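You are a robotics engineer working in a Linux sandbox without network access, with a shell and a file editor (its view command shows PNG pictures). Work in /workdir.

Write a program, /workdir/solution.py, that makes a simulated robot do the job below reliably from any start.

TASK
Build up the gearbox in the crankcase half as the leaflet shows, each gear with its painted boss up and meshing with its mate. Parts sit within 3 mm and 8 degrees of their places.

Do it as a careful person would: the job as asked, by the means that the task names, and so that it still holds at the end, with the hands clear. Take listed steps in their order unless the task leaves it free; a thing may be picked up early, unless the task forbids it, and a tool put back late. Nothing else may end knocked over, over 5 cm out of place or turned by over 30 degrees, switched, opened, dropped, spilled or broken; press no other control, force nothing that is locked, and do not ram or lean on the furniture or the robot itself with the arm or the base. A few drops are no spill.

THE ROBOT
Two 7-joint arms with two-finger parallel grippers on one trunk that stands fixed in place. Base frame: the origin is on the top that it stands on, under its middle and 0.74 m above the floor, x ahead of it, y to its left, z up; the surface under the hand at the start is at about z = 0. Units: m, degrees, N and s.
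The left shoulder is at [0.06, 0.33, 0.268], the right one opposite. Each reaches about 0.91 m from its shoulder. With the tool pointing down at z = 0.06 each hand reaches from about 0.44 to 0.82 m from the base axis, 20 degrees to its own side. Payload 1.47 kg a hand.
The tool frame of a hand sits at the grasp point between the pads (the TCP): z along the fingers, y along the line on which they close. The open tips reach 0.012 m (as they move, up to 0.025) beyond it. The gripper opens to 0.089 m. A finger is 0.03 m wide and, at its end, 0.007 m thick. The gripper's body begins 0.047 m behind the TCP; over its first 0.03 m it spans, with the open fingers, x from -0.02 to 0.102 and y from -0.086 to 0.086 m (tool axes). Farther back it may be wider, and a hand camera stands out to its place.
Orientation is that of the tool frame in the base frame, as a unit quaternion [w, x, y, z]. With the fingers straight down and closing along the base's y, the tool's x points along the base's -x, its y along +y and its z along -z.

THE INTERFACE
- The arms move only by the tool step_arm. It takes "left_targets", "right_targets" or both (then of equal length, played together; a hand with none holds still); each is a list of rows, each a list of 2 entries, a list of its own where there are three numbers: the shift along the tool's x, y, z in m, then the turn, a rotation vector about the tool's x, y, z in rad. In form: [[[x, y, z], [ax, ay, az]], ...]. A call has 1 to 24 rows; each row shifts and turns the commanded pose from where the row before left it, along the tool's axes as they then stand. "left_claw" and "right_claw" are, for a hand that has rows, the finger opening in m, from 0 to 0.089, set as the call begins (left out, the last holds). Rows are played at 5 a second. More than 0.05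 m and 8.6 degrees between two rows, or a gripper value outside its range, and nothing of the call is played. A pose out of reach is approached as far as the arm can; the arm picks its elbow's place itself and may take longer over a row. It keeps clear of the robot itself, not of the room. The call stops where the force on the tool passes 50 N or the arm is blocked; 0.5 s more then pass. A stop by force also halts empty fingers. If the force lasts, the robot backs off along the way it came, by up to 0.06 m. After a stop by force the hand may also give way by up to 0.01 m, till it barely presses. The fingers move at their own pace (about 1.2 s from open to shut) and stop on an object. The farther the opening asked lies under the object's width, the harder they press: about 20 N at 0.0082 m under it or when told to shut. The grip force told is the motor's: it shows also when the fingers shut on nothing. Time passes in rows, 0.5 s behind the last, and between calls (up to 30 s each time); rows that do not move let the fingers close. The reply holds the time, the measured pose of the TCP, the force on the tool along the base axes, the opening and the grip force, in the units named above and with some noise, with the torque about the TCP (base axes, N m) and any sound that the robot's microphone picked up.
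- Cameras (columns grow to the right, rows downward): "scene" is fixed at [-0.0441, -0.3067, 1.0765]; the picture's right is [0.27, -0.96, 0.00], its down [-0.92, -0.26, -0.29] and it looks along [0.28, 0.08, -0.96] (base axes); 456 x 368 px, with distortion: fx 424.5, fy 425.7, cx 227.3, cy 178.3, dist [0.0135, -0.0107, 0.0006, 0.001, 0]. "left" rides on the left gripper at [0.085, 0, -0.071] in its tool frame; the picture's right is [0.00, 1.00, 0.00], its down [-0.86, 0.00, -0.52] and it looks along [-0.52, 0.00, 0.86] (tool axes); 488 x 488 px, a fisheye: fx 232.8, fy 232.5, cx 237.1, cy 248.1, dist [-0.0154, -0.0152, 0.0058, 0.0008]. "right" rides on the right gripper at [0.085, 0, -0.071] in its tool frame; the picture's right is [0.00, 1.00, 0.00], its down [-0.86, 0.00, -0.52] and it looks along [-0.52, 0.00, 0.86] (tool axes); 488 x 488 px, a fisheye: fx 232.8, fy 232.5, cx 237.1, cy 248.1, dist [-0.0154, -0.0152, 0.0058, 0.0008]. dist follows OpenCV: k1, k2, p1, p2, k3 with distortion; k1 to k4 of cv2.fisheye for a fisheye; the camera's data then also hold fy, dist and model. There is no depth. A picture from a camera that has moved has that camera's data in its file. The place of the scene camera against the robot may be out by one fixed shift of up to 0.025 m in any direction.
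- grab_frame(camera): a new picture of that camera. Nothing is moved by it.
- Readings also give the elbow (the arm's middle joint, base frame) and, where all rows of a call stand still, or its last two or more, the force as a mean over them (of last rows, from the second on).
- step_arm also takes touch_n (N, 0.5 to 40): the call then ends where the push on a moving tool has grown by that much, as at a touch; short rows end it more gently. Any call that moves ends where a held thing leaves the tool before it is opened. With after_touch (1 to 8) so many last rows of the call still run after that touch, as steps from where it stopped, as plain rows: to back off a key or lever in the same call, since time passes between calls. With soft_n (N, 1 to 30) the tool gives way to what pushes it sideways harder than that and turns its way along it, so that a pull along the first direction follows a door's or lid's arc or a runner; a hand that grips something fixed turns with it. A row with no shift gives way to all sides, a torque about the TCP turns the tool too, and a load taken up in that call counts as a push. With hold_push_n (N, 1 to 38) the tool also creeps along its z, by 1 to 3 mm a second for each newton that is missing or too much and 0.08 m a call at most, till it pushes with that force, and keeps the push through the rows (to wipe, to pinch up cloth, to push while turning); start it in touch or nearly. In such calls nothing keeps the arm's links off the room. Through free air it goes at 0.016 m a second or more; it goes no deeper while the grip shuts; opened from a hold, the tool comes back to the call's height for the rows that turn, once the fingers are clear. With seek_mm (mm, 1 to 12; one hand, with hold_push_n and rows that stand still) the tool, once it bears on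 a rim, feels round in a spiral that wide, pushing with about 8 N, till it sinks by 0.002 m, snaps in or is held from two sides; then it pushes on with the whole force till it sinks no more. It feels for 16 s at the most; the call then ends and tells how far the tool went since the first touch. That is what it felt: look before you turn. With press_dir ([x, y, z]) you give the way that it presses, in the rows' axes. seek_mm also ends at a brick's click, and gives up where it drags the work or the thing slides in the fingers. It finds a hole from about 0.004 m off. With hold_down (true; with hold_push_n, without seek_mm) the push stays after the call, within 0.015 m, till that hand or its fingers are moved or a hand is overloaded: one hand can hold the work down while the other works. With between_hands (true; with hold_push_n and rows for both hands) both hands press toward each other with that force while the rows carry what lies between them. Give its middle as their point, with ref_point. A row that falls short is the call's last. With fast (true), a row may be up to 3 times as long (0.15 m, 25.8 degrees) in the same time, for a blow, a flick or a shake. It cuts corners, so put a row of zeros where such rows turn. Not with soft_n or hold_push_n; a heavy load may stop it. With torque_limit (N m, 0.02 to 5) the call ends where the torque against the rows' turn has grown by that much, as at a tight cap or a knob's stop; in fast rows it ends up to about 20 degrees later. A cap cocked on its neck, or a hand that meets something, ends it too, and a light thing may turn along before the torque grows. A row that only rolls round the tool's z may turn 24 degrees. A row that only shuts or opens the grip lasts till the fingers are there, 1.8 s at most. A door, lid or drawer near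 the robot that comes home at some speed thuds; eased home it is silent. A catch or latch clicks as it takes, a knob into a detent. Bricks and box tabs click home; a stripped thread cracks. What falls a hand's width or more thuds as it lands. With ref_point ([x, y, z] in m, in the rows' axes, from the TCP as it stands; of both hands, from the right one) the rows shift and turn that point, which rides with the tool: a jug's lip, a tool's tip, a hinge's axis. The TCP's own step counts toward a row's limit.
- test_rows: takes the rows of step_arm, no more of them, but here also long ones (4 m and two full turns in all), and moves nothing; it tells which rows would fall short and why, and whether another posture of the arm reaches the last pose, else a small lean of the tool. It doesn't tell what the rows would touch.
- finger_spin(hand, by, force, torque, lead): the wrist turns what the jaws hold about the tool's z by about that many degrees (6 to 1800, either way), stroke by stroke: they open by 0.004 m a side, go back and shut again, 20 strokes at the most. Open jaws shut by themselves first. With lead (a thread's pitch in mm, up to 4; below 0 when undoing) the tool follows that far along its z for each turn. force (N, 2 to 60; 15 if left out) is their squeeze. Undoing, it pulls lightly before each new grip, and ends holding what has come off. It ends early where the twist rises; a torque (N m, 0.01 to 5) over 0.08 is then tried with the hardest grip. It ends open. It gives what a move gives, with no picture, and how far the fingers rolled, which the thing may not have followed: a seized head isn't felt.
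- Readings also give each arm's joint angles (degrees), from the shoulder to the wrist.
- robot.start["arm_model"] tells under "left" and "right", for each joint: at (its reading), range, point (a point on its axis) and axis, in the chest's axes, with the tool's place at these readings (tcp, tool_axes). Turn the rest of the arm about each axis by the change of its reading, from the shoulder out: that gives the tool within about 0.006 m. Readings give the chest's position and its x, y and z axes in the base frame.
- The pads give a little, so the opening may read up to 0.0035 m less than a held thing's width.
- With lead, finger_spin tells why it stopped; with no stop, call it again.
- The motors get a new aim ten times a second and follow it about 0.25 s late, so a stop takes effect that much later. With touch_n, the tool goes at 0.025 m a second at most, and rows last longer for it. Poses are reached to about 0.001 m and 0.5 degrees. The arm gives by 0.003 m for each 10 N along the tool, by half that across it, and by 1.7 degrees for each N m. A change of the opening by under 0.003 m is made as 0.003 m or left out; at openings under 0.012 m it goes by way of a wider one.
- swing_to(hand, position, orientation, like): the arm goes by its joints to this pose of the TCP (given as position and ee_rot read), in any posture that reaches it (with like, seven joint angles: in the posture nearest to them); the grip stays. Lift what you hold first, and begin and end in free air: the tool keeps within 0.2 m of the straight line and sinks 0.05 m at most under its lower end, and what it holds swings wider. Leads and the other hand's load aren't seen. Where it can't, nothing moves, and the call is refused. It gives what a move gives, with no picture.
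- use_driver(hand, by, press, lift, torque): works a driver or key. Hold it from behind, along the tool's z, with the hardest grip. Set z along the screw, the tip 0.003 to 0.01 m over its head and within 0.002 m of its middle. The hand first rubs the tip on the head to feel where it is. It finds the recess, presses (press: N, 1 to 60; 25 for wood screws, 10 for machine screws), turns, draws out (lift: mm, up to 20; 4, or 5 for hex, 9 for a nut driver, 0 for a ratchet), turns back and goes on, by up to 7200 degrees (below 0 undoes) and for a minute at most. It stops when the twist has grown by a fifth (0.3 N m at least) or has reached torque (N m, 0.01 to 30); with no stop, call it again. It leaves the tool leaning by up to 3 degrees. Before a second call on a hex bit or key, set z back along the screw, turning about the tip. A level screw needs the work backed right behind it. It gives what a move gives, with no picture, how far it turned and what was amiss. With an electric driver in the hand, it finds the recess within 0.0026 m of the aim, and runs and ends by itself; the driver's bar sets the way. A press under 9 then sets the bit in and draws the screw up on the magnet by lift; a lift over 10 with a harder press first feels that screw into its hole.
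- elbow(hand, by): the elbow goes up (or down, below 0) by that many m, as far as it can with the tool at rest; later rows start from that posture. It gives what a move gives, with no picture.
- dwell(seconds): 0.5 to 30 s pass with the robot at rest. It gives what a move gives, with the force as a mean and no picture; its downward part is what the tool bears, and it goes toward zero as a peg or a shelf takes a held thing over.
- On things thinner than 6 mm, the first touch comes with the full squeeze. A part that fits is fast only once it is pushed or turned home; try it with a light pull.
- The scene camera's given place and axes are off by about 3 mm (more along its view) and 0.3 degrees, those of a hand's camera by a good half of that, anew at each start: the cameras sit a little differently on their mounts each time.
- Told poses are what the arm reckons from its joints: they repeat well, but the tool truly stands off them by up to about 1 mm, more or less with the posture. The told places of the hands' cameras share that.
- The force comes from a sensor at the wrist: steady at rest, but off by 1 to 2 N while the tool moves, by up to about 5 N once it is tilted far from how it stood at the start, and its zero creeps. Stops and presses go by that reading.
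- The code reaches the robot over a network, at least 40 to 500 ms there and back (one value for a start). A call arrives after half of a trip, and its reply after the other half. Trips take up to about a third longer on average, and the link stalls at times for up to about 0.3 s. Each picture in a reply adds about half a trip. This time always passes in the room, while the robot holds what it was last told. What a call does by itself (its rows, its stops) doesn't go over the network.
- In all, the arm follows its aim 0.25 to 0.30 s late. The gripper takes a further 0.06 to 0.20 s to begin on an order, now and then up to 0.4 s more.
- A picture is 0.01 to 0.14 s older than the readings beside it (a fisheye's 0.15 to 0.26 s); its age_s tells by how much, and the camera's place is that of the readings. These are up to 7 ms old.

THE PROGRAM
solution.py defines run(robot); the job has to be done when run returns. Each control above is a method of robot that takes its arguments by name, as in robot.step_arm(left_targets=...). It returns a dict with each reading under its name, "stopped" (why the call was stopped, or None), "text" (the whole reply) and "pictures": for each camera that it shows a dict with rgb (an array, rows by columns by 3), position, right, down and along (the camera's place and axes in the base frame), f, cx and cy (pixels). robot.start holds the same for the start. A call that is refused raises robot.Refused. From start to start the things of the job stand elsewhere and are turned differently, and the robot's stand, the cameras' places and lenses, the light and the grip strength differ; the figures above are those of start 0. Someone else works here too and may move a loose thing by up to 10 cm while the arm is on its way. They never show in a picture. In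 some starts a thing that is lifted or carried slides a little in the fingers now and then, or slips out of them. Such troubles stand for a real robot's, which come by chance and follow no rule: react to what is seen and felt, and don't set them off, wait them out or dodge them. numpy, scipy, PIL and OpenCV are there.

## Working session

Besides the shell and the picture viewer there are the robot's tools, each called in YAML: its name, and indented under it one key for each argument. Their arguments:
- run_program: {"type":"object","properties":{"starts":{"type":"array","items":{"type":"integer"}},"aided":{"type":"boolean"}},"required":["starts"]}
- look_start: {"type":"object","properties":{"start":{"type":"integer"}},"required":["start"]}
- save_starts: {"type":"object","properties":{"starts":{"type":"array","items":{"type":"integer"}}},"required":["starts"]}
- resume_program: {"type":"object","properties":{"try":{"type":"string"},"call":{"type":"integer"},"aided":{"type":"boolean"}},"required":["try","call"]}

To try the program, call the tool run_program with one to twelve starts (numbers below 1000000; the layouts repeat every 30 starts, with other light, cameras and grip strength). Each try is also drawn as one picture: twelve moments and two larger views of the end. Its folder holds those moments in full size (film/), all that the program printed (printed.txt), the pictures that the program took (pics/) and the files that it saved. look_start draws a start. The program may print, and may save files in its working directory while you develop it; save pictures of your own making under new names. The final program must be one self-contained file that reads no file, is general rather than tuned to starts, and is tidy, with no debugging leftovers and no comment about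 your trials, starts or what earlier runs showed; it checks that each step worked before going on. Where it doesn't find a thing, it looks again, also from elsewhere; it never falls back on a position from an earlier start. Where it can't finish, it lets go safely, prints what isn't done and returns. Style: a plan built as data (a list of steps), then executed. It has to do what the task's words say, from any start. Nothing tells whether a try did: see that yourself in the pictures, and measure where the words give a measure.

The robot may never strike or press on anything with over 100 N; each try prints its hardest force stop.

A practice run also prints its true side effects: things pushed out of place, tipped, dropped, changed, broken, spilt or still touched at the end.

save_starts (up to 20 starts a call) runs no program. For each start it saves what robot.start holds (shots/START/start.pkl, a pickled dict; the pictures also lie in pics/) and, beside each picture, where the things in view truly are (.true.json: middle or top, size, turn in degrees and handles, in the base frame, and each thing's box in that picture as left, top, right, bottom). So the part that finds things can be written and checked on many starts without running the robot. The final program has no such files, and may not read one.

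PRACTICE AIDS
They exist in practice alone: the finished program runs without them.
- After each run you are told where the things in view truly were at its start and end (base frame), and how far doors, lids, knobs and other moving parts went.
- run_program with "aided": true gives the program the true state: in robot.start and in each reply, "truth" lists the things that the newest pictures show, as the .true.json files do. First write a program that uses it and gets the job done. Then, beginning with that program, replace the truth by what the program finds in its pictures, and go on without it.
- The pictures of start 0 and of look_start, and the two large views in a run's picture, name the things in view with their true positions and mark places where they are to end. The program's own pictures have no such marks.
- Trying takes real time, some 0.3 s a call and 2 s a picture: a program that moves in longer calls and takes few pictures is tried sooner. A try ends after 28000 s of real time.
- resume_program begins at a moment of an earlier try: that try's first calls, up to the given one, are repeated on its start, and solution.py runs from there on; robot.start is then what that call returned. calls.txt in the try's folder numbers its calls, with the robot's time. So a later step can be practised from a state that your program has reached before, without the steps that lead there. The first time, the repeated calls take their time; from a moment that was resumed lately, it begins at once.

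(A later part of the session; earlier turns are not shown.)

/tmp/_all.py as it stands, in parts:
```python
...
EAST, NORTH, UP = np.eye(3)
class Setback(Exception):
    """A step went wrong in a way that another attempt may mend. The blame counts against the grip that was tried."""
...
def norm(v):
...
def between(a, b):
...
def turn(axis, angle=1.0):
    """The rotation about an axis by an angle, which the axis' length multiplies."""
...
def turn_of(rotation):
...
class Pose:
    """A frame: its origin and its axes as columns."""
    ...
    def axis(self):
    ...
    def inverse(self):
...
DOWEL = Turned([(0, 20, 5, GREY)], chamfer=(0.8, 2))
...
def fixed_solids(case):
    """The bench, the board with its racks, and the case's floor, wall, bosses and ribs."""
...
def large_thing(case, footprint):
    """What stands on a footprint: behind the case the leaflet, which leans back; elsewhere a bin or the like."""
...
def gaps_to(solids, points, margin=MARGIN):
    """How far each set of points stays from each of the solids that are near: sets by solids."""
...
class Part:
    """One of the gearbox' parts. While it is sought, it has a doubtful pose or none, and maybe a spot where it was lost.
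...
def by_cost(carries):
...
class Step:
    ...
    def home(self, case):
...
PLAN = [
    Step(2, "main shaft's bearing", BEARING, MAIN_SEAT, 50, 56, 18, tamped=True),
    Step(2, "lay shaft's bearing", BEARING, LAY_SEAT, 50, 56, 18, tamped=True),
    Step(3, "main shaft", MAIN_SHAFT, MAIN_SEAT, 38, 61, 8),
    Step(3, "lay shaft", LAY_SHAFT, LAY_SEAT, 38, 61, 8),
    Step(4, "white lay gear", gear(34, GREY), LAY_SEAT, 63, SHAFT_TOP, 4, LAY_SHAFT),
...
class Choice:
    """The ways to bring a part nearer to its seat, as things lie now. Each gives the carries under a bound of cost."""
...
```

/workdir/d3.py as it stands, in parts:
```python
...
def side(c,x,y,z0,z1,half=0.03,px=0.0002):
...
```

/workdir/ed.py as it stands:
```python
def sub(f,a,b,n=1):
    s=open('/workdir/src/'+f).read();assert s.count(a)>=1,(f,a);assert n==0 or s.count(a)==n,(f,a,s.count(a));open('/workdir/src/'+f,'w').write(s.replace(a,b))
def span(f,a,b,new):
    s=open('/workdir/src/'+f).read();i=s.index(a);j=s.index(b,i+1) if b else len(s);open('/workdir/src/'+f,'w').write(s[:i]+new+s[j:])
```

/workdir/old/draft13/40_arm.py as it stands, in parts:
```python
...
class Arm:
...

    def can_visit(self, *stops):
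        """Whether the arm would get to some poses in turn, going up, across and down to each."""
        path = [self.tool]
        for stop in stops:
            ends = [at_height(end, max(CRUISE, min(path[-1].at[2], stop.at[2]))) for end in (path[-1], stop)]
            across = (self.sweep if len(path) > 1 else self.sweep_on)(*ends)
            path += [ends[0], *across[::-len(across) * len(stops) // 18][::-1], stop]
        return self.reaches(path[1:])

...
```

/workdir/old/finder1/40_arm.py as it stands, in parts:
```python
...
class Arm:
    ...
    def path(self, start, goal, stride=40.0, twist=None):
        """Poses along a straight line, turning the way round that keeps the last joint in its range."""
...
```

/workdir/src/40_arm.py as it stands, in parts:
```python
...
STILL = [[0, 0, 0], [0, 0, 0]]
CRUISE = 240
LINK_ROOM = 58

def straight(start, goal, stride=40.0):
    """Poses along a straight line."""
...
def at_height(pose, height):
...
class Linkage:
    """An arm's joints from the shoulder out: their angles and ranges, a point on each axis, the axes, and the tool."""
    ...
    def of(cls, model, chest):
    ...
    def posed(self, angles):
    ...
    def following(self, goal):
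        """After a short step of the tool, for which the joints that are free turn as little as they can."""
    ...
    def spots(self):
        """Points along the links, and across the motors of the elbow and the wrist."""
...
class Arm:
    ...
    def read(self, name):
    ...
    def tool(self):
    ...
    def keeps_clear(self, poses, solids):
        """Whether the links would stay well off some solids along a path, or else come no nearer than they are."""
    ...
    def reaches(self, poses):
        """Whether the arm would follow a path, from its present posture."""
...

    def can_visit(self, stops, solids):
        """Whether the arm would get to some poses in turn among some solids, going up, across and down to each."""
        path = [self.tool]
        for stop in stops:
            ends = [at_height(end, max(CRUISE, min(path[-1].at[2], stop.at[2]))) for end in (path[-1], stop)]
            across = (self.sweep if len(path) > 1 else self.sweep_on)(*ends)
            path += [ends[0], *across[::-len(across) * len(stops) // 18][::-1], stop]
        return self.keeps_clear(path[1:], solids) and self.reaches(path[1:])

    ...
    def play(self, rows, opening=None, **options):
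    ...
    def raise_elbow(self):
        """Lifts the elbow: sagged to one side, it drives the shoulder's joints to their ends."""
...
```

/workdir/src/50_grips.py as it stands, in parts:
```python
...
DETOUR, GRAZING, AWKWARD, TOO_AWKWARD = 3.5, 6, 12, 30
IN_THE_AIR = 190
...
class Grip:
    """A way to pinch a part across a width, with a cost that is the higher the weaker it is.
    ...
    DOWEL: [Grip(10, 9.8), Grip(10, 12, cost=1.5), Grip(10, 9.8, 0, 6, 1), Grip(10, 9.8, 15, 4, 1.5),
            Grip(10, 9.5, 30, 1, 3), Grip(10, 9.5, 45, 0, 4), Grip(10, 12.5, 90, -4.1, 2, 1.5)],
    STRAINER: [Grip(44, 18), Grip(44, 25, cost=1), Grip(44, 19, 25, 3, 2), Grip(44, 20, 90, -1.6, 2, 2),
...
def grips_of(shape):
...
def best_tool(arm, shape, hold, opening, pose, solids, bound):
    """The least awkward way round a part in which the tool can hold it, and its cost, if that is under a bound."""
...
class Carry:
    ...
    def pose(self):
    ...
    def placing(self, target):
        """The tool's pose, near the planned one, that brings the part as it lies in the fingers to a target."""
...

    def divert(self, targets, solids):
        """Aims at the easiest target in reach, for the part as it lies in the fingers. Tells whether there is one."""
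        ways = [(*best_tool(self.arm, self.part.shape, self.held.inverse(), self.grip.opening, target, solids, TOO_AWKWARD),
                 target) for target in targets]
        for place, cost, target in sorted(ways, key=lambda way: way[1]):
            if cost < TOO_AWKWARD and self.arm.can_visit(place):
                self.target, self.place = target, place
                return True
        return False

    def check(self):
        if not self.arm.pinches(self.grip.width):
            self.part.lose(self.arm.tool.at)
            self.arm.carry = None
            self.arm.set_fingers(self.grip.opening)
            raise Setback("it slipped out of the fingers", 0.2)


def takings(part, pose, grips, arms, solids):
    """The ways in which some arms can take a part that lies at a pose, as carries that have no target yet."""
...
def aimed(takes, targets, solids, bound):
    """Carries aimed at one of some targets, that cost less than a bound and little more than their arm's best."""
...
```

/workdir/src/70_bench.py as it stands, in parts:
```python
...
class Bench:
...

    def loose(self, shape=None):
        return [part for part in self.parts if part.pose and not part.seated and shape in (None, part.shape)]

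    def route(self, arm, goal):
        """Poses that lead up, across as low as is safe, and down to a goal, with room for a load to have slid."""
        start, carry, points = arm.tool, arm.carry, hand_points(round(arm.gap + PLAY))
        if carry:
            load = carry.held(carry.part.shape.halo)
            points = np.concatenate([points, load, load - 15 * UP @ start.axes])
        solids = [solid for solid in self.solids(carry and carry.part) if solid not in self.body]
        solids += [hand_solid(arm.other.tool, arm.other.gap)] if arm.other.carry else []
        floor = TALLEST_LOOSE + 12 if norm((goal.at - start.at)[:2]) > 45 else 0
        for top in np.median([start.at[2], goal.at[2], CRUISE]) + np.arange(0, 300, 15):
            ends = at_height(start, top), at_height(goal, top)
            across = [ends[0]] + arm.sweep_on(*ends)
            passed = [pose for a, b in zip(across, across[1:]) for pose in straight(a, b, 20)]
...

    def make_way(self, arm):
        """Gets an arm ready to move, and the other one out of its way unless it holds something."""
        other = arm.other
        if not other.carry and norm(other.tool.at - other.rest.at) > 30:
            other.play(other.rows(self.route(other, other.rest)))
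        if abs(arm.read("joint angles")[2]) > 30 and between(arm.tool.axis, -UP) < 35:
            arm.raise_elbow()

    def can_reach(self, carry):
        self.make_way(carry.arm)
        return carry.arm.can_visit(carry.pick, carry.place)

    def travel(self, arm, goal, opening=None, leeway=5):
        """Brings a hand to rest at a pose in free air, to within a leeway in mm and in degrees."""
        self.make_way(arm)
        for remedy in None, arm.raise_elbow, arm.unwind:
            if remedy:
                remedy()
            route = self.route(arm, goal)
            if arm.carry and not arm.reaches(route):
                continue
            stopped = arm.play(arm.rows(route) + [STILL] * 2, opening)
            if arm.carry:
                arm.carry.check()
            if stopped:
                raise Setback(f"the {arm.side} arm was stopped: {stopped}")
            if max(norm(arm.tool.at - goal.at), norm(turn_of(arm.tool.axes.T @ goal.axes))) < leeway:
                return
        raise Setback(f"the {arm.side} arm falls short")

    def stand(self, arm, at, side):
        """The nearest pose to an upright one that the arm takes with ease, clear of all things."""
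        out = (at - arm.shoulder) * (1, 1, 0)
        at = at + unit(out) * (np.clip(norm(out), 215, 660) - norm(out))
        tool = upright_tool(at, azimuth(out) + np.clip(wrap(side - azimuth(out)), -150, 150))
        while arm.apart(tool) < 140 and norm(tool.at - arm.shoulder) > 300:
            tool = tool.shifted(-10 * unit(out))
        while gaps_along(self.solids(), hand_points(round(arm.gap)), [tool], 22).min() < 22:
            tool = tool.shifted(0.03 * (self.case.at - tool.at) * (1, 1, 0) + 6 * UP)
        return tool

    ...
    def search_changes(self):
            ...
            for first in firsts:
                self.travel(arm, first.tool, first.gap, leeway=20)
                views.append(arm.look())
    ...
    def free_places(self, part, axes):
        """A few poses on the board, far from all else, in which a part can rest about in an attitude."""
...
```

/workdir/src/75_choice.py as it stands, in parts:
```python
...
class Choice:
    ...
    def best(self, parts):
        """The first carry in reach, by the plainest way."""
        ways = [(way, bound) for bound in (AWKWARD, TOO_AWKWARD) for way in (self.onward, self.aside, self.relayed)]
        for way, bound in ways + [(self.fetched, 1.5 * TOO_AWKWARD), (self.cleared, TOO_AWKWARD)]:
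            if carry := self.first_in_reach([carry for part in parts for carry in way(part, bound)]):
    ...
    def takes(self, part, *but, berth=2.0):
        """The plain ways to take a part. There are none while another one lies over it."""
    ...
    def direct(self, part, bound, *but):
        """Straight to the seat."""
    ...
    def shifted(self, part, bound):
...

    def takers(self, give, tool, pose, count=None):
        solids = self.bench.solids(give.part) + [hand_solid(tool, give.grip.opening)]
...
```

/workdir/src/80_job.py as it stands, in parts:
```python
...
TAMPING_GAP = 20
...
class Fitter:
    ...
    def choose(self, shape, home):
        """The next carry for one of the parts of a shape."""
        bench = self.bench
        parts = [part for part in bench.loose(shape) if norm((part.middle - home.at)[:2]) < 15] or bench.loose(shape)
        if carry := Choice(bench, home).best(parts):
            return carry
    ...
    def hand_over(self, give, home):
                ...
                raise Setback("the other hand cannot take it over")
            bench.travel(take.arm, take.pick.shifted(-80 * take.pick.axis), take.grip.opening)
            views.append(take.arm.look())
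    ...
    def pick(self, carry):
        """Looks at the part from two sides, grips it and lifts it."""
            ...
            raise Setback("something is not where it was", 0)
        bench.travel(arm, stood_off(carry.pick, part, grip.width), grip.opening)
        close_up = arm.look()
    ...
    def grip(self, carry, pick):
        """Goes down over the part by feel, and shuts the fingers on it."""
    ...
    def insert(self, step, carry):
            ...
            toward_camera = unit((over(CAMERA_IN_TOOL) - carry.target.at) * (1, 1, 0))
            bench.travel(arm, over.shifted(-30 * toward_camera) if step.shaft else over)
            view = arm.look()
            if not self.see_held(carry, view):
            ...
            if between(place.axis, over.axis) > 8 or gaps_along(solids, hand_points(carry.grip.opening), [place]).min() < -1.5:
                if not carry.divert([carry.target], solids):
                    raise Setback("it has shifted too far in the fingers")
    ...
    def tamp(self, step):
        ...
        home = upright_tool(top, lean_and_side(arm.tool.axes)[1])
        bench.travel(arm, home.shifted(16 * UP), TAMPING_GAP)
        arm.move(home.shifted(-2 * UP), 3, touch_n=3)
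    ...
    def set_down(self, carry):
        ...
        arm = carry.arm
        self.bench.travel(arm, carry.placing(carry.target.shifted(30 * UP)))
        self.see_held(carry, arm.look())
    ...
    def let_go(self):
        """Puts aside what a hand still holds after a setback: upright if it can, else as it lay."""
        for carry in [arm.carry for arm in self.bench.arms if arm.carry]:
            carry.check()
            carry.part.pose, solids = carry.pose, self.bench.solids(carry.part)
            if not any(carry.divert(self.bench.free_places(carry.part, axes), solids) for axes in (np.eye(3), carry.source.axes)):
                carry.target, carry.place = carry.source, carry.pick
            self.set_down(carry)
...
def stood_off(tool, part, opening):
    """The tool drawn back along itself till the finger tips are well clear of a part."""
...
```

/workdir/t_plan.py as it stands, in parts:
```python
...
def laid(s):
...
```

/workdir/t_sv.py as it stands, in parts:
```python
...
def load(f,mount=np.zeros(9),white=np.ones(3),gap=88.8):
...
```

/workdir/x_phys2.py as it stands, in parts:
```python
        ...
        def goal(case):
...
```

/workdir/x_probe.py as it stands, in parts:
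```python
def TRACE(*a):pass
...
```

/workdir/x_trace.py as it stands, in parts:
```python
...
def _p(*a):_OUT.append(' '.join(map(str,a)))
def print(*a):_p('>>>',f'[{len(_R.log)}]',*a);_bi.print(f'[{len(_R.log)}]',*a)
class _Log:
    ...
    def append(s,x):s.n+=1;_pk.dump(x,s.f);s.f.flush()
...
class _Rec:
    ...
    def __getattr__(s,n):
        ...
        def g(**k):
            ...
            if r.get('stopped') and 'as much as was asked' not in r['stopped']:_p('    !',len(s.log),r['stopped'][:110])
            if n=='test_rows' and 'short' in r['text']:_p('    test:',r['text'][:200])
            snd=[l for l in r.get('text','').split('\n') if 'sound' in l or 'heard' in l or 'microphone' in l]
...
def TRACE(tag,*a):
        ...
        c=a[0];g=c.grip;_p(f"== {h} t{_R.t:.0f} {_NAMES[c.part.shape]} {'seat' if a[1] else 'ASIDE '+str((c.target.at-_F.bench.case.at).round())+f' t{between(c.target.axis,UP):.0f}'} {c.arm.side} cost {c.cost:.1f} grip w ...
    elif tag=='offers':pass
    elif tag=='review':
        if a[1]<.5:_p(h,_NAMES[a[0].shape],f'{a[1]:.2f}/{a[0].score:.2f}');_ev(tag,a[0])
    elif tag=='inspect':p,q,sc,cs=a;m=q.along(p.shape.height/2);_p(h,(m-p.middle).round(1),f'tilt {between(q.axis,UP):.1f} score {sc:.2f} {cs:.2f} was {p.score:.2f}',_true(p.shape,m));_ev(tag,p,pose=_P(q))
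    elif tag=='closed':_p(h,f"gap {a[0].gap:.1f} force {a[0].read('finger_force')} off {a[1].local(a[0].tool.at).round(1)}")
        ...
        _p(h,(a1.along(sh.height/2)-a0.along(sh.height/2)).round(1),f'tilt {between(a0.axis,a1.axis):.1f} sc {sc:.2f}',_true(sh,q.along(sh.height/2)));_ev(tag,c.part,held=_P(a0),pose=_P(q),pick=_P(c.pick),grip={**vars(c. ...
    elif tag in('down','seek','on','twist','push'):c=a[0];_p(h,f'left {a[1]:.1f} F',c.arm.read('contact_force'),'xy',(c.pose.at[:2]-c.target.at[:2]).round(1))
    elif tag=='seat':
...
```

```bash
cd /workdir && export OMP_NUM_THREADS=1 OPENBLAS_NUM_THREADS=1; cat > _a.py <<'E'
from ed import *
span('50_grips.py','    def divert(self','    def check(self','')
sub('70_bench.py','''    def loose(self, shape=None):''','''    def obstacles(self, part):
        """The solids but a part and the robot's own body, which the arms keep clear of by themselves."""
        return [solid for solid in self.solids(part) if solid not in self.body]

    def loose(self, shape=None):''')
sub('70_bench.py','''        solids = [solid for solid in self.solids(carry and carry.part) if solid not in self.body]
''','''        solids = self.obstacles(carry and carry.part)
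''')
span('70_bench.py','    def make_way(self','    def stand(self','''    def make_way(self, arm):
        """Gets an arm ready to move, and the other one out of its way unless it holds something."""
        other = arm.other
        if not other.carry and norm(other.tool.at - other.rest.at) > 30:
            self.drive(other, other.rest, leeway=30)
        if abs(arm.read("joint angles")[2]) > 30 and between(arm.tool.axis, -UP) < 35:
            arm.raise_elbow()

    def can_reach(self, carry):
        self.make_way(carry.arm)
        return carry.arm.can_visit([carry.pick, carry.place], self.obstacles(carry.part))

    def divert(self, carry, targets):
        """Aims a carry at the easiest target in reach, for the part as it lies in the fingers. Tells whether there is one."""
        arm, part, hold = carry.arm, carry.part, carry.held.inverse()
        ways = [(*best_tool(arm, part.shape, hold, carry.grip.opening, target, self.solids(part), TOO_AWKWARD), target)
                for target in targets]
        for place, cost, target in sorted(ways, key=lambda way: way[1]):
            if cost < TOO_AWKWARD and arm.can_visit([place], self.obstacles(part)):
                carry.target, carry.place = target, place
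                return True
        return False

    def travel(self, arm, goal, **options):
        self.make_way(arm)
        self.drive(arm, goal, **options)

    def drive(self, arm, goal, opening=None, leeway=5, then=None):
        """Brings a hand to rest in free air, to within a leeway in mm and degrees, with room to go on to a next pose."""
        for remedy in None, arm.raise_elbow, arm.unwind:
            if remedy:
                remedy()
            route, carry = self.route(arm, goal), arm.carry
            clear = arm.keeps_clear(route + [then or goal], self.obstacles(carry and carry.part))
            TRACE("clear", arm, clear, remedy)
            if not clear or carry and not arm.reaches(route):
                continue
            stopped = arm.play(arm.rows(route) + [STILL] * 2, opening)
            if carry:
                carry.check()
            if stopped:
                raise Setback(f"the {arm.side} arm was stopped: {stopped}")
            if max(norm(arm.tool.at - goal.at), norm(turn_of(arm.tool.axes.T @ goal.axes))) < leeway:
                return
        raise Setback(f"the {arm.side} arm falls short")

''')
sub('70_bench.py','self.travel(arm, first.tool, first.gap, leeway=20)','self.travel(arm, first.tool, opening=first.gap, leeway=20)')
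sub('80_job.py','take.pick.shifted(-80 * take.pick.axis), take.grip.opening)','take.pick.shifted(-80 * take.pick.axis), opening=take.grip.opening)')
sub('80_job.py','stood_off(carry.pick, part, grip.width), grip.opening)','stood_off(carry.pick, part, grip.width), opening=grip.opening, then=carry.pick)')
sub('80_job.py','''            bench.travel(arm, over.shifted(-30 * toward_camera) if step.shaft else over)
''','''            bench.travel(arm, over.shifted(-30 * toward_camera) if step.shaft else over, then=carry.placing(carry.target))
''')
sub('80_job.py','if not carry.divert([carry.target], solids):','if not bench.divert(carry, [carry.target]):')
sub('80_job.py','home.shifted(16 * UP), TAMPING_GAP)','home.shifted(16 * UP), opening=TAMPING_GAP)')
sub('80_job.py','self.bench.travel(arm, carry.placing(carry.target.shifted(30 * UP)))','self.bench.travel(arm, carry.placing(carry.target.shifted(30 * UP)), then=carry.placing(carry.target))')
sub('80_job.py','''            carry.part.pose, solids = carry.pose, self.bench.solids(carry.part)
            if not any(carry.divert(self.bench.free_places(carry.part, axes), solids) for axes in (np.eye(3), carry.source.axes)):
''','''            carry.part.pose = carry.pose
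            if not any(bench.divert(carry, bench.free_places(carry.part, axes)) for axes in (np.eye(3), carry.source.axes)):
''')
sub('80_job.py','''        for carry in [arm.carry for arm in self.bench.arms if arm.carry]:
''','''        bench = self.bench
        for carry in [arm.carry for arm in bench.arms if arm.carry]:
''')
sub('50_grips.py','Grip(10, 12.5, 90, -4.1, 2, 1.5)','Grip(10, 12.5, 90, -4.1, 6.5, 1.5)')
sub('75_choice.py','''        ways = [(way, bound) for bound in (AWKWARD, TOO_AWKWARD) for way in (self.onward, self.aside, self.relayed)]
''','''        ways = [(way, bound) for bound in (AWKWARD, TOO_AWKWARD) for way in (self.onward, self.aside, self.relayed, self.laid_out)]
''')
sub('75_choice.py','''    def takers(self, give''','''    def laid_out(self, part, bound):
        """On its side to a free place, turned so that it goes on from there with more ease, if that pays."""
        bench, solids, found = self.bench, self.bench.solids(part), []
        worth = min([bound] + [carry.cost - DETOUR for carry in self.direct(part, TOO_AWKWARD)])
        for angle in range(0, 360, 45) if abs(part.pose.axis[2]) < 0.6 and self.takes(part) else ():
            for place in bench.free_places(part, turn(UP, angle) @ part.pose.axes)[:2]:
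                for after in aimed(takings(part, place, grips_of(part.shape), bench.arms, solids), [self.home], solids, worth)[:1]:
                    found += [replace(carry, cost=after.cost + carry.cost / 2) for carry in aimed(self.takes(part), [place], solids, bound)]
        return found

    def takers(self, give''')
E
python _a.py; grep -n "travel(" src/*.py; cat > _a.py <<'E'
from t_plan import *
M=pickle.load(open('/tmp/moves.pkl','rb'));D=pickle.load(open('joints.pkl','rb'))
ROOM={}
def room(run):
    if run not in ROOM:
        s=int(run.split('start')[1])%30;b=laid(s);c=Pose(*D[run][2]);at,fp=pickle.load(open(f'/tmp/foot{s}.pkl','rb'))
        ROOM[run]=fixed_solids(c)+[large_thing(c,x+c.at-at) for x in fp]+[Part(st.shape,st.home(c)).solid for st in PLAN]
    return ROOM[run]
out=[]
for run,k,st,s,q0,q1,rows,short in M:
    L0=Linkage.of(st['arm_model'][s],st['chest position']);L=L0.posed(q0);g=L.tool;S=[L.spots]
    for sh,rv in rows:
        n=g*Pose(1000*sh,turn(np.degrees(rv)))
        for p in straight(g,n,25):L=L.following(p);S.append(L.spots)
        g=n
    G=gaps_to(room(run),np.array(S),130).min(1);real=gaps_to(room(run),L0.posed(q1).spots[None],130).min()
    out.append((G.min(),G[0],real,run,k,s,q1.round(),round(between(g.axis,-UP))))
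for o in sorted(out,key=lambda o:min(o[0],o[2]))[:25]:print(np.round(o[:3]),*o[3:])
E
time python _a.py
```

```text
src/70_bench.py:78:    def travel(self, arm, goal, **options):
src/70_bench.py:113:        self.travel(arm, self.stand(arm, at, side), leeway=70)
src/70_bench.py:189:                self.travel(arm, first.tool, opening=first.gap, leeway=20)
src/70_bench.py:241:            self.travel(arm, tool)
src/80_job.py:83:        bench.travel(giver, give.placing(give.target))
src/80_job.py:93:            bench.travel(take.arm, take.pick.shifted(-80 * take.pick.axis), opening=take.grip.opening)
src/80_job.py:111:        bench.travel(arm, stood_off(carry.pick, part, grip.width), opening=grip.opening, then=carry.pick)
src/80_job.py:198:            bench.travel(arm, over.shifted(-30 * toward_camera) if step.shaft else over, then=carry.placing(carry.target))
src/80_job.py:261:        bench.travel(arm, home.shifted(16 * UP), opening=TAMPING_GAP)
src/80_job.py:287:        self.bench.travel(arm, carry.placing(carry.target.shifted(30 * UP)), then=carry.placing(carry.target))
src/80_job.py:312:                    self.bench.travel(arm, arm.rest)
[ 27. 130.  64.] 029_start37 506 left [111.  51. -19. 158.  51. -95.  30.] 90
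[ 63. 130.  77.] 029_start37 499 left [-43. -58. 142. 162.  54. -78.  44.] 90
[ 64.  64. 130.] 029_start37 510 left [127. -14. -29. 161.  56. -77. -30.] 90
[ 86. 130.  87.] 028_start19 207 left [-8. 42. 11. 85. -6. 88. -6.] 35
[ 87.  87. 130.] 028_start19 209 left [ -19.   -6.   21.  126.    3.   61. -125.] 0
[ 90.  90. 130.] 033_start139 222 left [ 13. -15.  27. 136.   8.  57. -20.] 0
[ 92. 130.  92.] 033_start139 215 left [-4. 40.  7. 88. -6. 86. -9.] 34
[100. 130. 130.] 027_start7 486 left [  31.   13.   60.  170. -135.   92.  175.] 20
[101. 130. 130.] 029_start33 410 right [112. -84. -62. 181. -82.  85.   4.] 20
[103. 130. 101.] 030_start59 210 left [ 26.  36. -18.  95.  13.  76.  -0.] 24
[102. 102. 130.] 029_start31 410 right [-26.  12.  52. 122.  50.  68.  36.] 55
[106. 106. 130.] 028_start26 223 right [ 26. -27.  -6. 149.  -3.  59. -52.] 0
[106. 130. 106.] 028_start16 225 right [  7.  32. -15. 100.   6.  74.  11.] 25
[107. 130. 108.] 027_start13 255 left [   3.   48.   37.   84.   20.   72. -130.] 49
[108. 108. 130.] 030_start42 158 right [124. -20. -70. 128. -22.  61.  81.] 0
[110. 130. 109.] 030_start51 160 left [ 34.  39. -31.  94.  23.  80.  -3.] 26
[111. 130. 110.] 027_start29 168 left [ 25.  34. -18.  99.  15.  72.   4.] 23
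[114. 130. 113.] 030_start81 160 left [ 41.  41. -39.  96.  28.  79.  -5.] 24
[116. 116. 130.] 028_start16 232 right [ 31. -18.   3. 141.   1.  57. -42.] 0
[119. 119. 130.] 030_start47 172 left [ 14. -16.  27. 138.   8.  58.  -9.] 0
[119. 119. 130.] 030_start59 217 left [ 49.   1.   2. 122.   0.  57.  -4.] 0
[120. 130. 120.] 029_start31 403 right [ 24.  26.  37. 128. -15.   4. -14.] 30
[121. 130. 120.] 028_start24 414 left [   2.   29.  -11.  102.    7.   70. -103.] 21
[120. 120. 130.] 029_start34 409 right [ 14. -10.  21. 133.   4.  56.  86.] 0
[120. 120. 130.] 027_start29 175 left [ 49.   1.   1. 121.   0.  58.  -4.] 0
real	1m6.950s
user	1m5.090s
sys	0m0.259s
```

```bash
cd /workdir && export OMP_NUM_THREADS=1 OPENBLAS_NUM_THREADS=1; sed -i 's/^LINK_ROOM = 58/LINK_ROOM = 65/' src/40_arm.py; cat bk.sh; grep -n "class Fake" -A12 t_loc.py; time python t_plan.py > /tmp/plan_new.txt; cat /tmp/plan_new.txt | cut -c1-420
```

```text
#!/bin/bash
mkdir -p /workdir/old/$1 && cp /workdir/src/*.py /workdir/old/$1/
4:class Fake:
5-    class Refused(Exception):pass
6-    def __init__(s,k):s.start=pickle.load(open(f'shots/{k}/start.pkl','rb'))
7-    def test_rows(s,**k):assert len(list(k.values())[0])<=24;return {}
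8-def bench(s):
9-    b=Bench(Fake(s));V,c=survey(s);b.case=c;H=b.hull(V);b.room=b.body+fixed_solids(c);built=[x for x in b.room if not x.plain]
10-    b.room+=[large_thing(c,f) for f in H.footprints() if gaps_to(built,f.mean(0)[None,None]+5*UP).min()>5]
11-    return b,V,H
12-def work(s):
13-    t0=time.time();b,V,H=bench(s);c=b.case;T=truths(V);P=b.parts
14-    b.locate(H,V);o=[];sc={};offers=LAST['offers'][0]
15-    for p in P:
16-        n=NAME[p.shape]
0 24s rrrrrrrrrrrrrrrrrr lay shaft's bearing r 3.7 g3,15,0; near dowel r 5.8 g9.8,15,0
1 35s llllrlrlrlrrrrrlrrr lay shaft's bearing l 3.6 g3,15,0; lay shaft's thrust washer ASIDE shift drum[ -11. -227.] r 6.3 g48,0,0; near dowel r 6.3 g9.8,15,0; oil strainer r 5.6 g19,25,0
2 32s rlllrlrlrlrlllrllrr main shaft l 6.0 g64,0,0; lay shaft's thrust washer ASIDE shift drum[ -11. -227.] l 6.2 g48,0,0; kick start spindle l 5.5 g54,60,0
3 42s rlllrlrlrlrrrlllrr main shaft's thrust washer r 5.3 g-2,30,180; lay shaft's thrust washer r 6.8 g0.9,45,180; oil strainer r 5.6 g19,25,0
4 31s llllrllrlrlrrrrlrrr red main gear ASIDE shift drum[-176.  139.] l 8.6 g34,90,180; shift drum r 4.9 g42,60,0; near dowel r 8.0 g9.5,30,0; oil strainer r 5.8 g19,25,0
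5 34s llllllrlrlrllllrlll lay shaft's bearing l 3.9 g3,15,0; lay shaft's thrust washer ASIDE kick start spindle[   4. -227.] l 7.3 g54,0,0
6 32s rlllrlrlrlrlllllrrr lay shaft's bearing l 4.4 g3,15,0; lay shaft's thrust washer ASIDE kick start spindle[  4. 208.] l 6.9 g54,0,0; near dowel r 5.6 g9.8,15,0; oil strainer r 5.6 g19,25,0
7 79s rllllllrlrlrlllrrrr lay shaft's bearing l 6.8 g3,15,180; red main gear ASIDE kick start spindle[-175.  -77.] l 8.9 g19,90,180; kick start spindle r 7.3 g54,90,180; far dowel r 3.9 g9.8,15,180; near dowel r 14.5 g12.5,90,180
8 31s llllrlrlrlrlllllrrr lay shaft's bearing l 4.3 g3,15,0; lay shaft's thrust washer ASIDE shift drum[  4. 208.] l 9.3 g48,0,0
9 27s llllrlrlrllrlllrrrr blue main gear ASIDE kick start spindle[ 48. 213.] l 5.8 g19,90,0; kick start spindle r 5.2 g54,60,0; near dowel r 6.0 g9.8,15,0
10 42s rlllrlrlrlrlllllrrr lay shaft's bearing l 4.0 g3,15,0; lay shaft's thrust washer ASIDE kick start spindle[  4. 208.] l 6.8 g54,0,0; oil strainer r 5.6 g19,25,0
11 33s lrllrlrlrlrlllrlrlr lay shaft's thrust washer ASIDE shift drum[-131.  133.] l 6.0 g48,0,0
12 40s llllrlrlrlrllrllrlr lay shaft's bearing l 3.8 g3,15,0; lay shaft's thrust washer ASIDE shift drum[  4. 268.] l 6.2 g48,0,0; oil strainer r 5.6 g19,25,0
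13 28s llrrrrrrrlrrrlrrrr 
14 31s llllrlrlrlrlllllrrr lay shaft's thrust washer ASIDE shift drum[-11. 328.] l 6.2 g48,0,0
15 27s rlllrlrlrlrllllrrr lay shaft's bearing l 4.1 g3,15,0
16 33s llllrlrlrlrlllrlrrr main shaft's bearing l 4.3 g3,15,0; lay shaft's bearing l 4.1 g3,15,0; lay shaft's thrust washer ASIDE shift drum[-131.  133.] l 6.0 g48,0,0; kick start spindle l 5.8 g54,90,180
17 25s rlllrlrlrlrlrlllrr 
18 32s rlllrlrlrlrrllrlrrr lay shaft's bearing l 4.1 g3,15,0; lay shaft's thrust washer ASIDE shift drum[-131.  133.] l 6.8 g48,0,0; far dowel r 4.1 g9.8,15,0; near dowel r 7.8 g9.8,15,0; oil strainer r 5.6 g19,25,0
19 24s rlllrlrlrlrlllllrr main shaft's bearing r 3.5 g3,15,0; lay shaft's bearing l 4.8 g3,15,0
20 21s rlllrlrlrlrllllrrr main shaft's bearing r 5.0 g2.6,30,0; lay shaft's bearing l 5.9 g2.6,30,0; near dowel r 6.1 g9.8,15,0
21 26s llllrlrlrlrllllrrr lay shaft's bearing l 4.4 g3,15,0; main shaft l 4.2 g48,45,0
22 79s llllllrlrlrllllllrr lay shaft's bearing l 4.2 g3,15,0; lay shaft's thrust washer ASIDE shift drum[  4. 253.] l 6.3 g48,0,0; near dowel r 13.2 g12.5,90,180
23 25s rlllrlrlrlrlllllrr lay shaft's bearing l 3.8 g3,15,0; kick start spindle l 5.7 g54,90,180; far dowel l 4.0 g9.8,15,0
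24 34s llllllrlrlrllllllll lay shaft's bearing l 3.9 g3,15,0; lay shaft's thrust washer ASIDE kick start spindle[-11. 328.] l 6.2 g54,0,0
25 28s lrllrlrlrlrllllrrr 
26 27s rllrrrrrrlrrrllrrr 
27 29s lrllrlrlrlrllllrlr 
28 22s llllrlrlrlrrlllrrr lay shaft's bearing l 4.0 g3,15,0; far dowel r 4.4 g9.8,15,0; near dowel r 7.8 g9.8,15,0; oil strainer r 5.6 g19,25,0
29 40s rrllrlrlrllrlrrrrrrr blue main gear ASIDE kick start spindle[ 49. 269.] l 9.9 g19,90,0; main shaft's thrust washer ASIDE shift drum[-131.  133.] l 5.8 g48,0,0; kick start spindle r 5.4 g54,60,0; near dowel r 5.7 g9.8,15,0
real	8m48.727s
user	15m53.674s
sys	0m39.882s
```

```bash
cd /workdir && export OMP_NUM_THREADS=1 OPENBLAS_NUM_THREADS=1; cat > _a.py <<'E'
from t_plan import *
b=laid(7);c=b.case
used=set()
for st in PLAN[:-2]:
    p=max(b.loose(st.shape),key=lambda p:p.pose.axis[2] if st.shape is DOWEL else 0);p.pose=st.home(c);p.seated=True
part=b.loose(DOWEL)[0];print(part.pose.at-c.at,part.pose.axis)
solids=b.solids(part)
for st in PLAN[-3:-1]:
  home=st.home(c)
  if st is PLAN[-3]:solids_=[s for s in solids if norm(s.pose.at-home.at)>3]
  else:solids_=solids
  for g in grips_of(DOWEL):
    print(st.name,g.height,g.tilt,g.short,g.roll,g.cost,'place',[round(best_tool(a,DOWEL,g.hold,g.opening,home,solids_,30)[1],1) for a in b.arms])
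for ang in(0,45,90):
  for place in b.free_places(part,turn(UP,ang)@part.pose.axes)[:2]:
    print(ang,place.at-c.at,[(t.arm.side[0],t.grip.tilt,t.grip.roll,round(t.cost,1)) for t in by_cost(takings(part,place,grips_of(DOWEL),b.arms,solids))[:8]])
print([(t.arm.side[0],t.grip.tilt,t.grip.roll,round(t.cost,1)) for t in by_cost(Choice(b,home).takes(part))])
E
time python _a.py
```

```text
[-182.15 -173.22    5.  ] [-1.   -0.01 -0.  ]
far dowel 9.8 0 15 0 0 place [np.float64(3.5), np.float64(3.5)]
far dowel 9.8 0 6 0 1 place [np.float64(3.5), np.float64(3.5)]
far dowel 9.8 0 6 180 1 place [np.float64(2.7), np.float64(2.8)]
far dowel 12 0 15 0 1.5 place [np.float64(1.4), np.float64(1.4)]
far dowel 9.8 15 4 0 1.5 place [np.float64(2.1), np.float64(2.4)]
far dowel 9.8 15 4 180 1.5 place [np.float64(2.2), np.float64(2.2)]
far dowel 9.5 30 1 0 3 place [np.float64(2.7), np.float64(3.0)]
far dowel 9.5 30 1 180 3 place [np.float64(2.3), np.float64(2.3)]
far dowel 9.5 45 0 0 4 place [np.float64(4.0), np.float64(3.8)]
far dowel 9.5 45 0 180 4 place [np.float64(2.9), np.float64(2.9)]
far dowel 12.5 90 -4.1 0 6.5 place [np.float64(inf), np.float64(inf)]
far dowel 12.5 90 -4.1 180 6.5 place [np.float64(inf), np.float64(inf)]
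near dowel 9.8 0 15 0 0 place [np.float64(4.4), np.float64(4.6)]
near dowel 9.8 0 6 0 1 place [np.float64(3.5), np.float64(3.7)]
near dowel 9.8 0 6 180 1 place [np.float64(4.5), np.float64(3.6)]
near dowel 12 0 15 0 1.5 place [np.float64(1.8), np.float64(2.0)]
near dowel 9.8 15 4 0 1.5 place [np.float64(3.2), np.float64(3.6)]
near dowel 9.8 15 4 180 1.5 place [np.float64(3.1), np.float64(3.0)]
near dowel 9.5 30 1 0 3 place [np.float64(3.4), np.float64(3.6)]
near dowel 9.5 30 1 180 3 place [np.float64(3.3), np.float64(3.2)]
near dowel 9.5 45 0 0 4 place [np.float64(3.5), np.float64(3.9)]
near dowel 9.5 45 0 180 4 place [np.float64(3.8), np.float64(3.6)]
near dowel 12.5 90 -4.1 0 6.5 place [np.float64(inf), np.float64(inf)]
near dowel 12.5 90 -4.1 180 6.5 place [np.float64(4.4), np.float64(4.6)]
0 [ -15.5  -226.88   17.  ] [('r', 90, 180, np.float64(8.9)), ('r', 90, 0, np.float64(9.0)), ('l', 90, 180, np.float64(9.0)), ('l', 90, 0, np.float64(9.1)), ('l', 90, 0, np.float64(9.6)), ('l', 90, 180, np.float64(9.7)), ('r', 90, 180, np.float64(10.6)), ('r', 90, 0, np.float64(10.7))]
0 [  74.5  -271.88   17.  ] [('r', 90, 180, np.float64(8.9)), ('r', 90, 0, np.float64(8.9)), ('l', 90, 0, np.float64(9.3)), ('l', 90, 180, np.float64(9.5)), ('l', 90, 180, np.float64(10.0)), ('l', 90, 0, np.float64(10.3)), ('r', 90, 180, np.float64(11.3)), ('r', 90, 0, np.float64(11.4))]
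45 [ -18.51 -219.85   17.  ] [('r', 90, 180, np.float64(8.9)), ('r', 90, 0, np.float64(9.0)), ('l', 90, 0, np.float64(9.1)), ('l', 90, 180, np.float64(9.4)), ('l', 90, 180, np.float64(9.4)), ('l', 90, 0, np.float64(9.6)), ('r', 90, 180, np.float64(11.7)), ('r', 90, 0, np.float64(11.7))]
45 [  71.49 -264.85   17.  ] [('r', 90, 180, np.float64(8.9)), ('r', 90, 0, np.float64(8.9)), ('l', 90, 0, np.float64(9.4)), ('l', 90, 180, np.float64(9.6)), ('l', 90, 180, np.float64(9.7)), ('l', 90, 0, np.float64(9.9)), ('r', 90, 180, np.float64(10.7)), ('r', 90, 0, np.float64(10.8))]
90 [ -25.62 -217.     17.  ] [('l', 90, 0, np.float64(8.9)), ('l', 90, 180, np.float64(9.0)), ('r', 90, 0, np.float64(9.0)), ('r', 90, 180, np.float64(9.7)), ('r', 90, 0, np.float64(9.8)), ('l', 90, 0, np.float64(11.1))]
90 [  64.38 -262.     17.  ] [('r', 90, 180, np.float64(9.0)), ('r', 90, 0, np.float64(9.0)), ('l', 90, 0, np.float64(9.2)), ('r', 90, 180, np.float64(9.3)), ('r', 90, 0, np.float64(9.4)), ('l', 90, 180, np.float64(9.6)), ('l', 90, 180, np.float64(10.9)), ('l', 90, 0, np.float64(11.4))]
[('r', 90, 0, np.float64(9.6)), ('l', 90, 0, np.float64(9.7)), ('l', 90, 180, np.float64(9.8)), ('r', 90, 180, np.float64(9.9))]
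real	0m21.829s
user	0m20.217s
sys	0m1.032s
```

```bash
cd /workdir && export OMP_NUM_THREADS=1 OPENBLAS_NUM_THREADS=1; cp old/draft13/50_grips.py old/draft13/75_choice.py src/; cat > _a.py <<'E'
from ed import *
span('40_arm.py','    def can_visit(self','        path = [self.tool]','''    def can_visit(self, *stops):
        """Whether the arm would get to some poses in turn, going up, across and down to each."""
''')
sub('40_arm.py','return self.keeps_clear(path[1:], solids) and self.reaches(path[1:])','return self.reaches(path[1:])')
span('70_bench.py','    def can_reach(self','    def drive(self','''    def can_reach(self, carry):
        self.make_way(carry.arm)
        return carry.arm.can_visit(carry.pick, carry.place)

    def travel(self, arm, goal, **options):
        """Takes a hand to a pose. A level one comes down with its elbow high, which keeps the wrist off the bench."""
        self.make_way(arm)
        if between(goal.axis, -UP) > 70 and goal.at[2] < IN_THE_AIR and norm(goal.at - arm.tool.at) > 80:
            self.drive(arm, at_height(goal, CRUISE), leeway=70)
            arm.raise_elbow()
        self.drive(arm, goal, **options)

''')
sub('80_job.py','if not bench.divert(carry, [carry.target]):','if not carry.divert([carry.target], solids):')
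sub('80_job.py','''            carry.part.pose = carry.pose
            if not any(bench.divert(carry, bench.free_places(carry.part, axes)) for axes in (np.eye(3), carry.source.axes)):
''','''            carry.part.pose, solids = carry.pose, self.bench.solids(carry.part)
            if not any(carry.divert(self.bench.free_places(carry.part, axes), solids) for axes in (np.eye(3), carry.source.axes)):
''')
sub('80_job.py','''        bench = self.bench
        for carry in [arm.carry for arm in bench.arms if arm.carry]:
''','''        for carry in [arm.carry for arm in self.bench.arms if arm.carry]:
''')
s=open('x_trace.py').read()
s=s.replace("    elif tag=='offers':pass\n","    elif tag=='offers':pass\n    elif tag=='clear':\n        if not a[1] or a[2]:_p(h,a[0].side,a[1],a[2] and a[2].__name__,a[0].read('joint angles').round())\n")
s=s.replace("            if n=='test_rows' and","            if 'leant' in r.get('text',''):_p('    LEANT',len(s.log),[l for l in r['text'].split('\\n') if 'leant' in l])\n            if n=='test_rows' and")
s=s.replace("c=a[0];_p(h,f'left {a[1]:.1f} F',","c=a[0];_p(h,*([c.arm.read('joint angles').round(),round(c.arm.linkage.posed(c.arm.read('joint angles')).spots[:,2].min())] if between(c.arm.tool.axis,-UP)>55 else []),f'left {a[1]:.1f} F',")
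open('x_trace.py','w').write(s)
E
python _a.py; diff -r old/draft13 src | grep -v pycache; ./build.sh x_trace.py
```

```text
diff -r old/draft13/40_arm.py src/40_arm.py
6a7
> LINK_ROOM = 65
20a22,63
> @dataclass(eq=False)
> class Linkage:
>     """An arm's joints from the shoulder out: their angles and ranges, a point on each axis, the axes, and the tool."""
>     angles: np.ndarray
>     ranges: np.ndarray
>     points: np.ndarray
>     axes: np.ndarray
>     tool: Pose
> 
>     @classmethod
>     def of(cls, model, chest):
>         angles, ranges, points, axes, at, tool_axes = (
>             np.array(model[key], float) for key in ("at", "range", "point", "axis", "tcp", "tool_axes"))
>         return cls(angles, ranges.T, 1000 * (chest + points), unit(axes), Pose(1000 * (chest + at), tool_axes.T))
> 
>     def posed(self, angles):
>         points, axes, tool = self.points.copy(), self.axes.copy(), self.tool
>         for k, rotation in reversed(list(enumerate(turn(axes, (angles - self.angles)[:, None])))):
>             points[k:], axes[k:] = points[k] + (points[k:] - points[k]) @ rotation.T, axes[k:] @ rotation.T
>             tool = tool.turned(rotation, points[k])
>         return Linkage(angles, self.ranges, points, axes, tool)
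> 
>     def following(self, goal):
>         """After a short step of the tool, for which the joints that are free turn as little as they can."""
>         step = np.append(np.degrees(goal.at - self.tool.at) / 1000, turn_of(goal.axes @ self.tool.axes.T))
>         effects = np.hstack([np.cross(self.axes, self.tool.at - self.points) / 1000, self.axes])
>         for _ in range(2):
>             wanted = self.angles + effects @ np.linalg.solve(effects.T @ effects + 1e-4 * np.eye(6), step)
>             angles = np.clip(wanted, *self.ranges)
>             effects *= (angles == wanted)[:, None]
>         return self.posed(angles)
> 
>     @property
>     def spots(self):
>         """Points along the links, and across the motors of the elbow and the wrist."""
>         elbow, wrist, forearm = self.points[3], self.points[5], self.axes[4]
>         bend = wrist + 0.65 * forearm * ((elbow - wrist) @ forearm)
>         lines = [(self.points[2], elbow), (elbow, bend), (bend, wrist)]
>         lines += [(self.points[k] - 45 * self.axes[k], self.points[k] + 45 * self.axes[k]) for k in (3, 5)]
>         return np.concatenate([np.linspace(a, b, 5) for a, b in lines])
> 
> 
28c71,72
<         self.shoulder = 1000 * (np.array(robot.start["chest position"]) + robot.start["arm_model"][side]["point"][0])
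---
>         self.linkage = Linkage.of(robot.start["arm_model"][side], robot.start["chest position"])
>         self.shoulder = self.linkage.points[0]
64c108,109
<         if not 172 < reach < 705 or lean > 100 or apart < 115:
---
>         behind_trunk = (tool.along(-WRIST)[:2] * (1, self.sign) < (-15, 80)).all()
>         if not 172 < reach < 705 or lean > 100 or apart < 115 or behind_trunk:
92a138,144
>     def keeps_clear(self, poses, solids):
>         """Whether the links would stay well off some solids along a path, or else come no nearer than they are."""
>         steps = [step for a, b in zip([self.tool] + poses, poses) for step in straight(a, b, 25)]
>         postures = itertools.accumulate(steps, Linkage.following, initial=self.linkage.posed(self.read("joint angles")))
>         gaps = gaps_to(solids, np.array([posture.spots for posture in postures]), LINK_ROOM).min(1)
>         return gaps.min() > gaps[0] - 3
> 
111c163
<         """Works one of the robot's controls, and tells why it was stopped, if it was."""
---
>         """Works one of the robot's controls, and tells why it was stopped, if it was. A blocked arm is a setback."""
115a168,169
>         if "blocked" in (self.reading["stopped"] or ""):
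>             raise Setback(self.reading["stopped"], 3)
diff -r old/draft13/70_bench.py src/70_bench.py
29a30,33
>     def obstacles(self, part):
>         """The solids but a part and the robot's own body, which the arms keep clear of by themselves."""
>         return [solid for solid in self.solids(part) if solid not in self.body]
> 
39c43
<         solids = [solid for solid in self.solids(carry and carry.part) if solid not in self.body]
---
>         solids = self.obstacles(carry and carry.part)
55c59
<             other.play(other.rows(self.route(other, other.rest)))
---
>             self.drive(other, other.rest, leeway=30)
63,64c67,68
<     def travel(self, arm, goal, opening=None, leeway=5):
<         """Brings a hand to rest at a pose in free air, to within a leeway in mm and in degrees."""
---
>     def travel(self, arm, goal, **options):
>         """Takes a hand to a pose. A level one comes down with its elbow high, which keeps the wrist off the bench."""
65a70,76
>         if between(goal.axis, -UP) > 70 and goal.at[2] < IN_THE_AIR and norm(goal.at - arm.tool.at) > 80:
>             self.drive(arm, at_height(goal, CRUISE), leeway=70)
>             arm.raise_elbow()
>         self.drive(arm, goal, **options)
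> 
>     def drive(self, arm, goal, opening=None, leeway=5, then=None):
>         """Brings a hand to rest in free air, to within a leeway in mm and degrees, with room to go on to a next pose."""
69,70c80,83
<             route = self.route(arm, goal)
<             if arm.carry and not arm.reaches(route):
---
>             route, carry = self.route(arm, goal), arm.carry
>             clear = arm.keeps_clear(route + [then or goal], self.obstacles(carry and carry.part))
>             TRACE("clear", arm, clear, remedy)
>             if not clear or carry and not arm.reaches(route):
73,74c86,87
<             if arm.carry:
<                 arm.carry.check()
---
>             if carry:
>                 carry.check()
169c182
<                 self.travel(arm, first.tool, first.gap, leeway=20)
---
>                 self.travel(arm, first.tool, opening=first.gap, leeway=20)
diff -r old/draft13/80_job.py src/80_job.py
93c93
<             bench.travel(take.arm, take.pick.shifted(-80 * take.pick.axis), take.grip.opening)
---
>             bench.travel(take.arm, take.pick.shifted(-80 * take.pick.axis), opening=take.grip.opening)
111c111
<         bench.travel(arm, stood_off(carry.pick, part, grip.width), grip.opening)
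---
>         bench.travel(arm, stood_off(carry.pick, part, grip.width), opening=grip.opening, then=carry.pick)
198c198
<             bench.travel(arm, over.shifted(-30 * toward_camera) if step.shaft else over)
---
>             bench.travel(arm, over.shifted(-30 * toward_camera) if step.shaft else over, then=carry.placing(carry.target))
261c261
<         bench.travel(arm, home.shifted(16 * UP), TAMPING_GAP)
---
>         bench.travel(arm, home.shifted(16 * UP), opening=TAMPING_GAP)
287c287
<         self.bench.travel(arm, carry.placing(carry.target.shifted(30 * UP)))
---
>         self.bench.travel(arm, carry.placing(carry.target.shifted(30 * UP)), then=carry.placing(carry.target))
```

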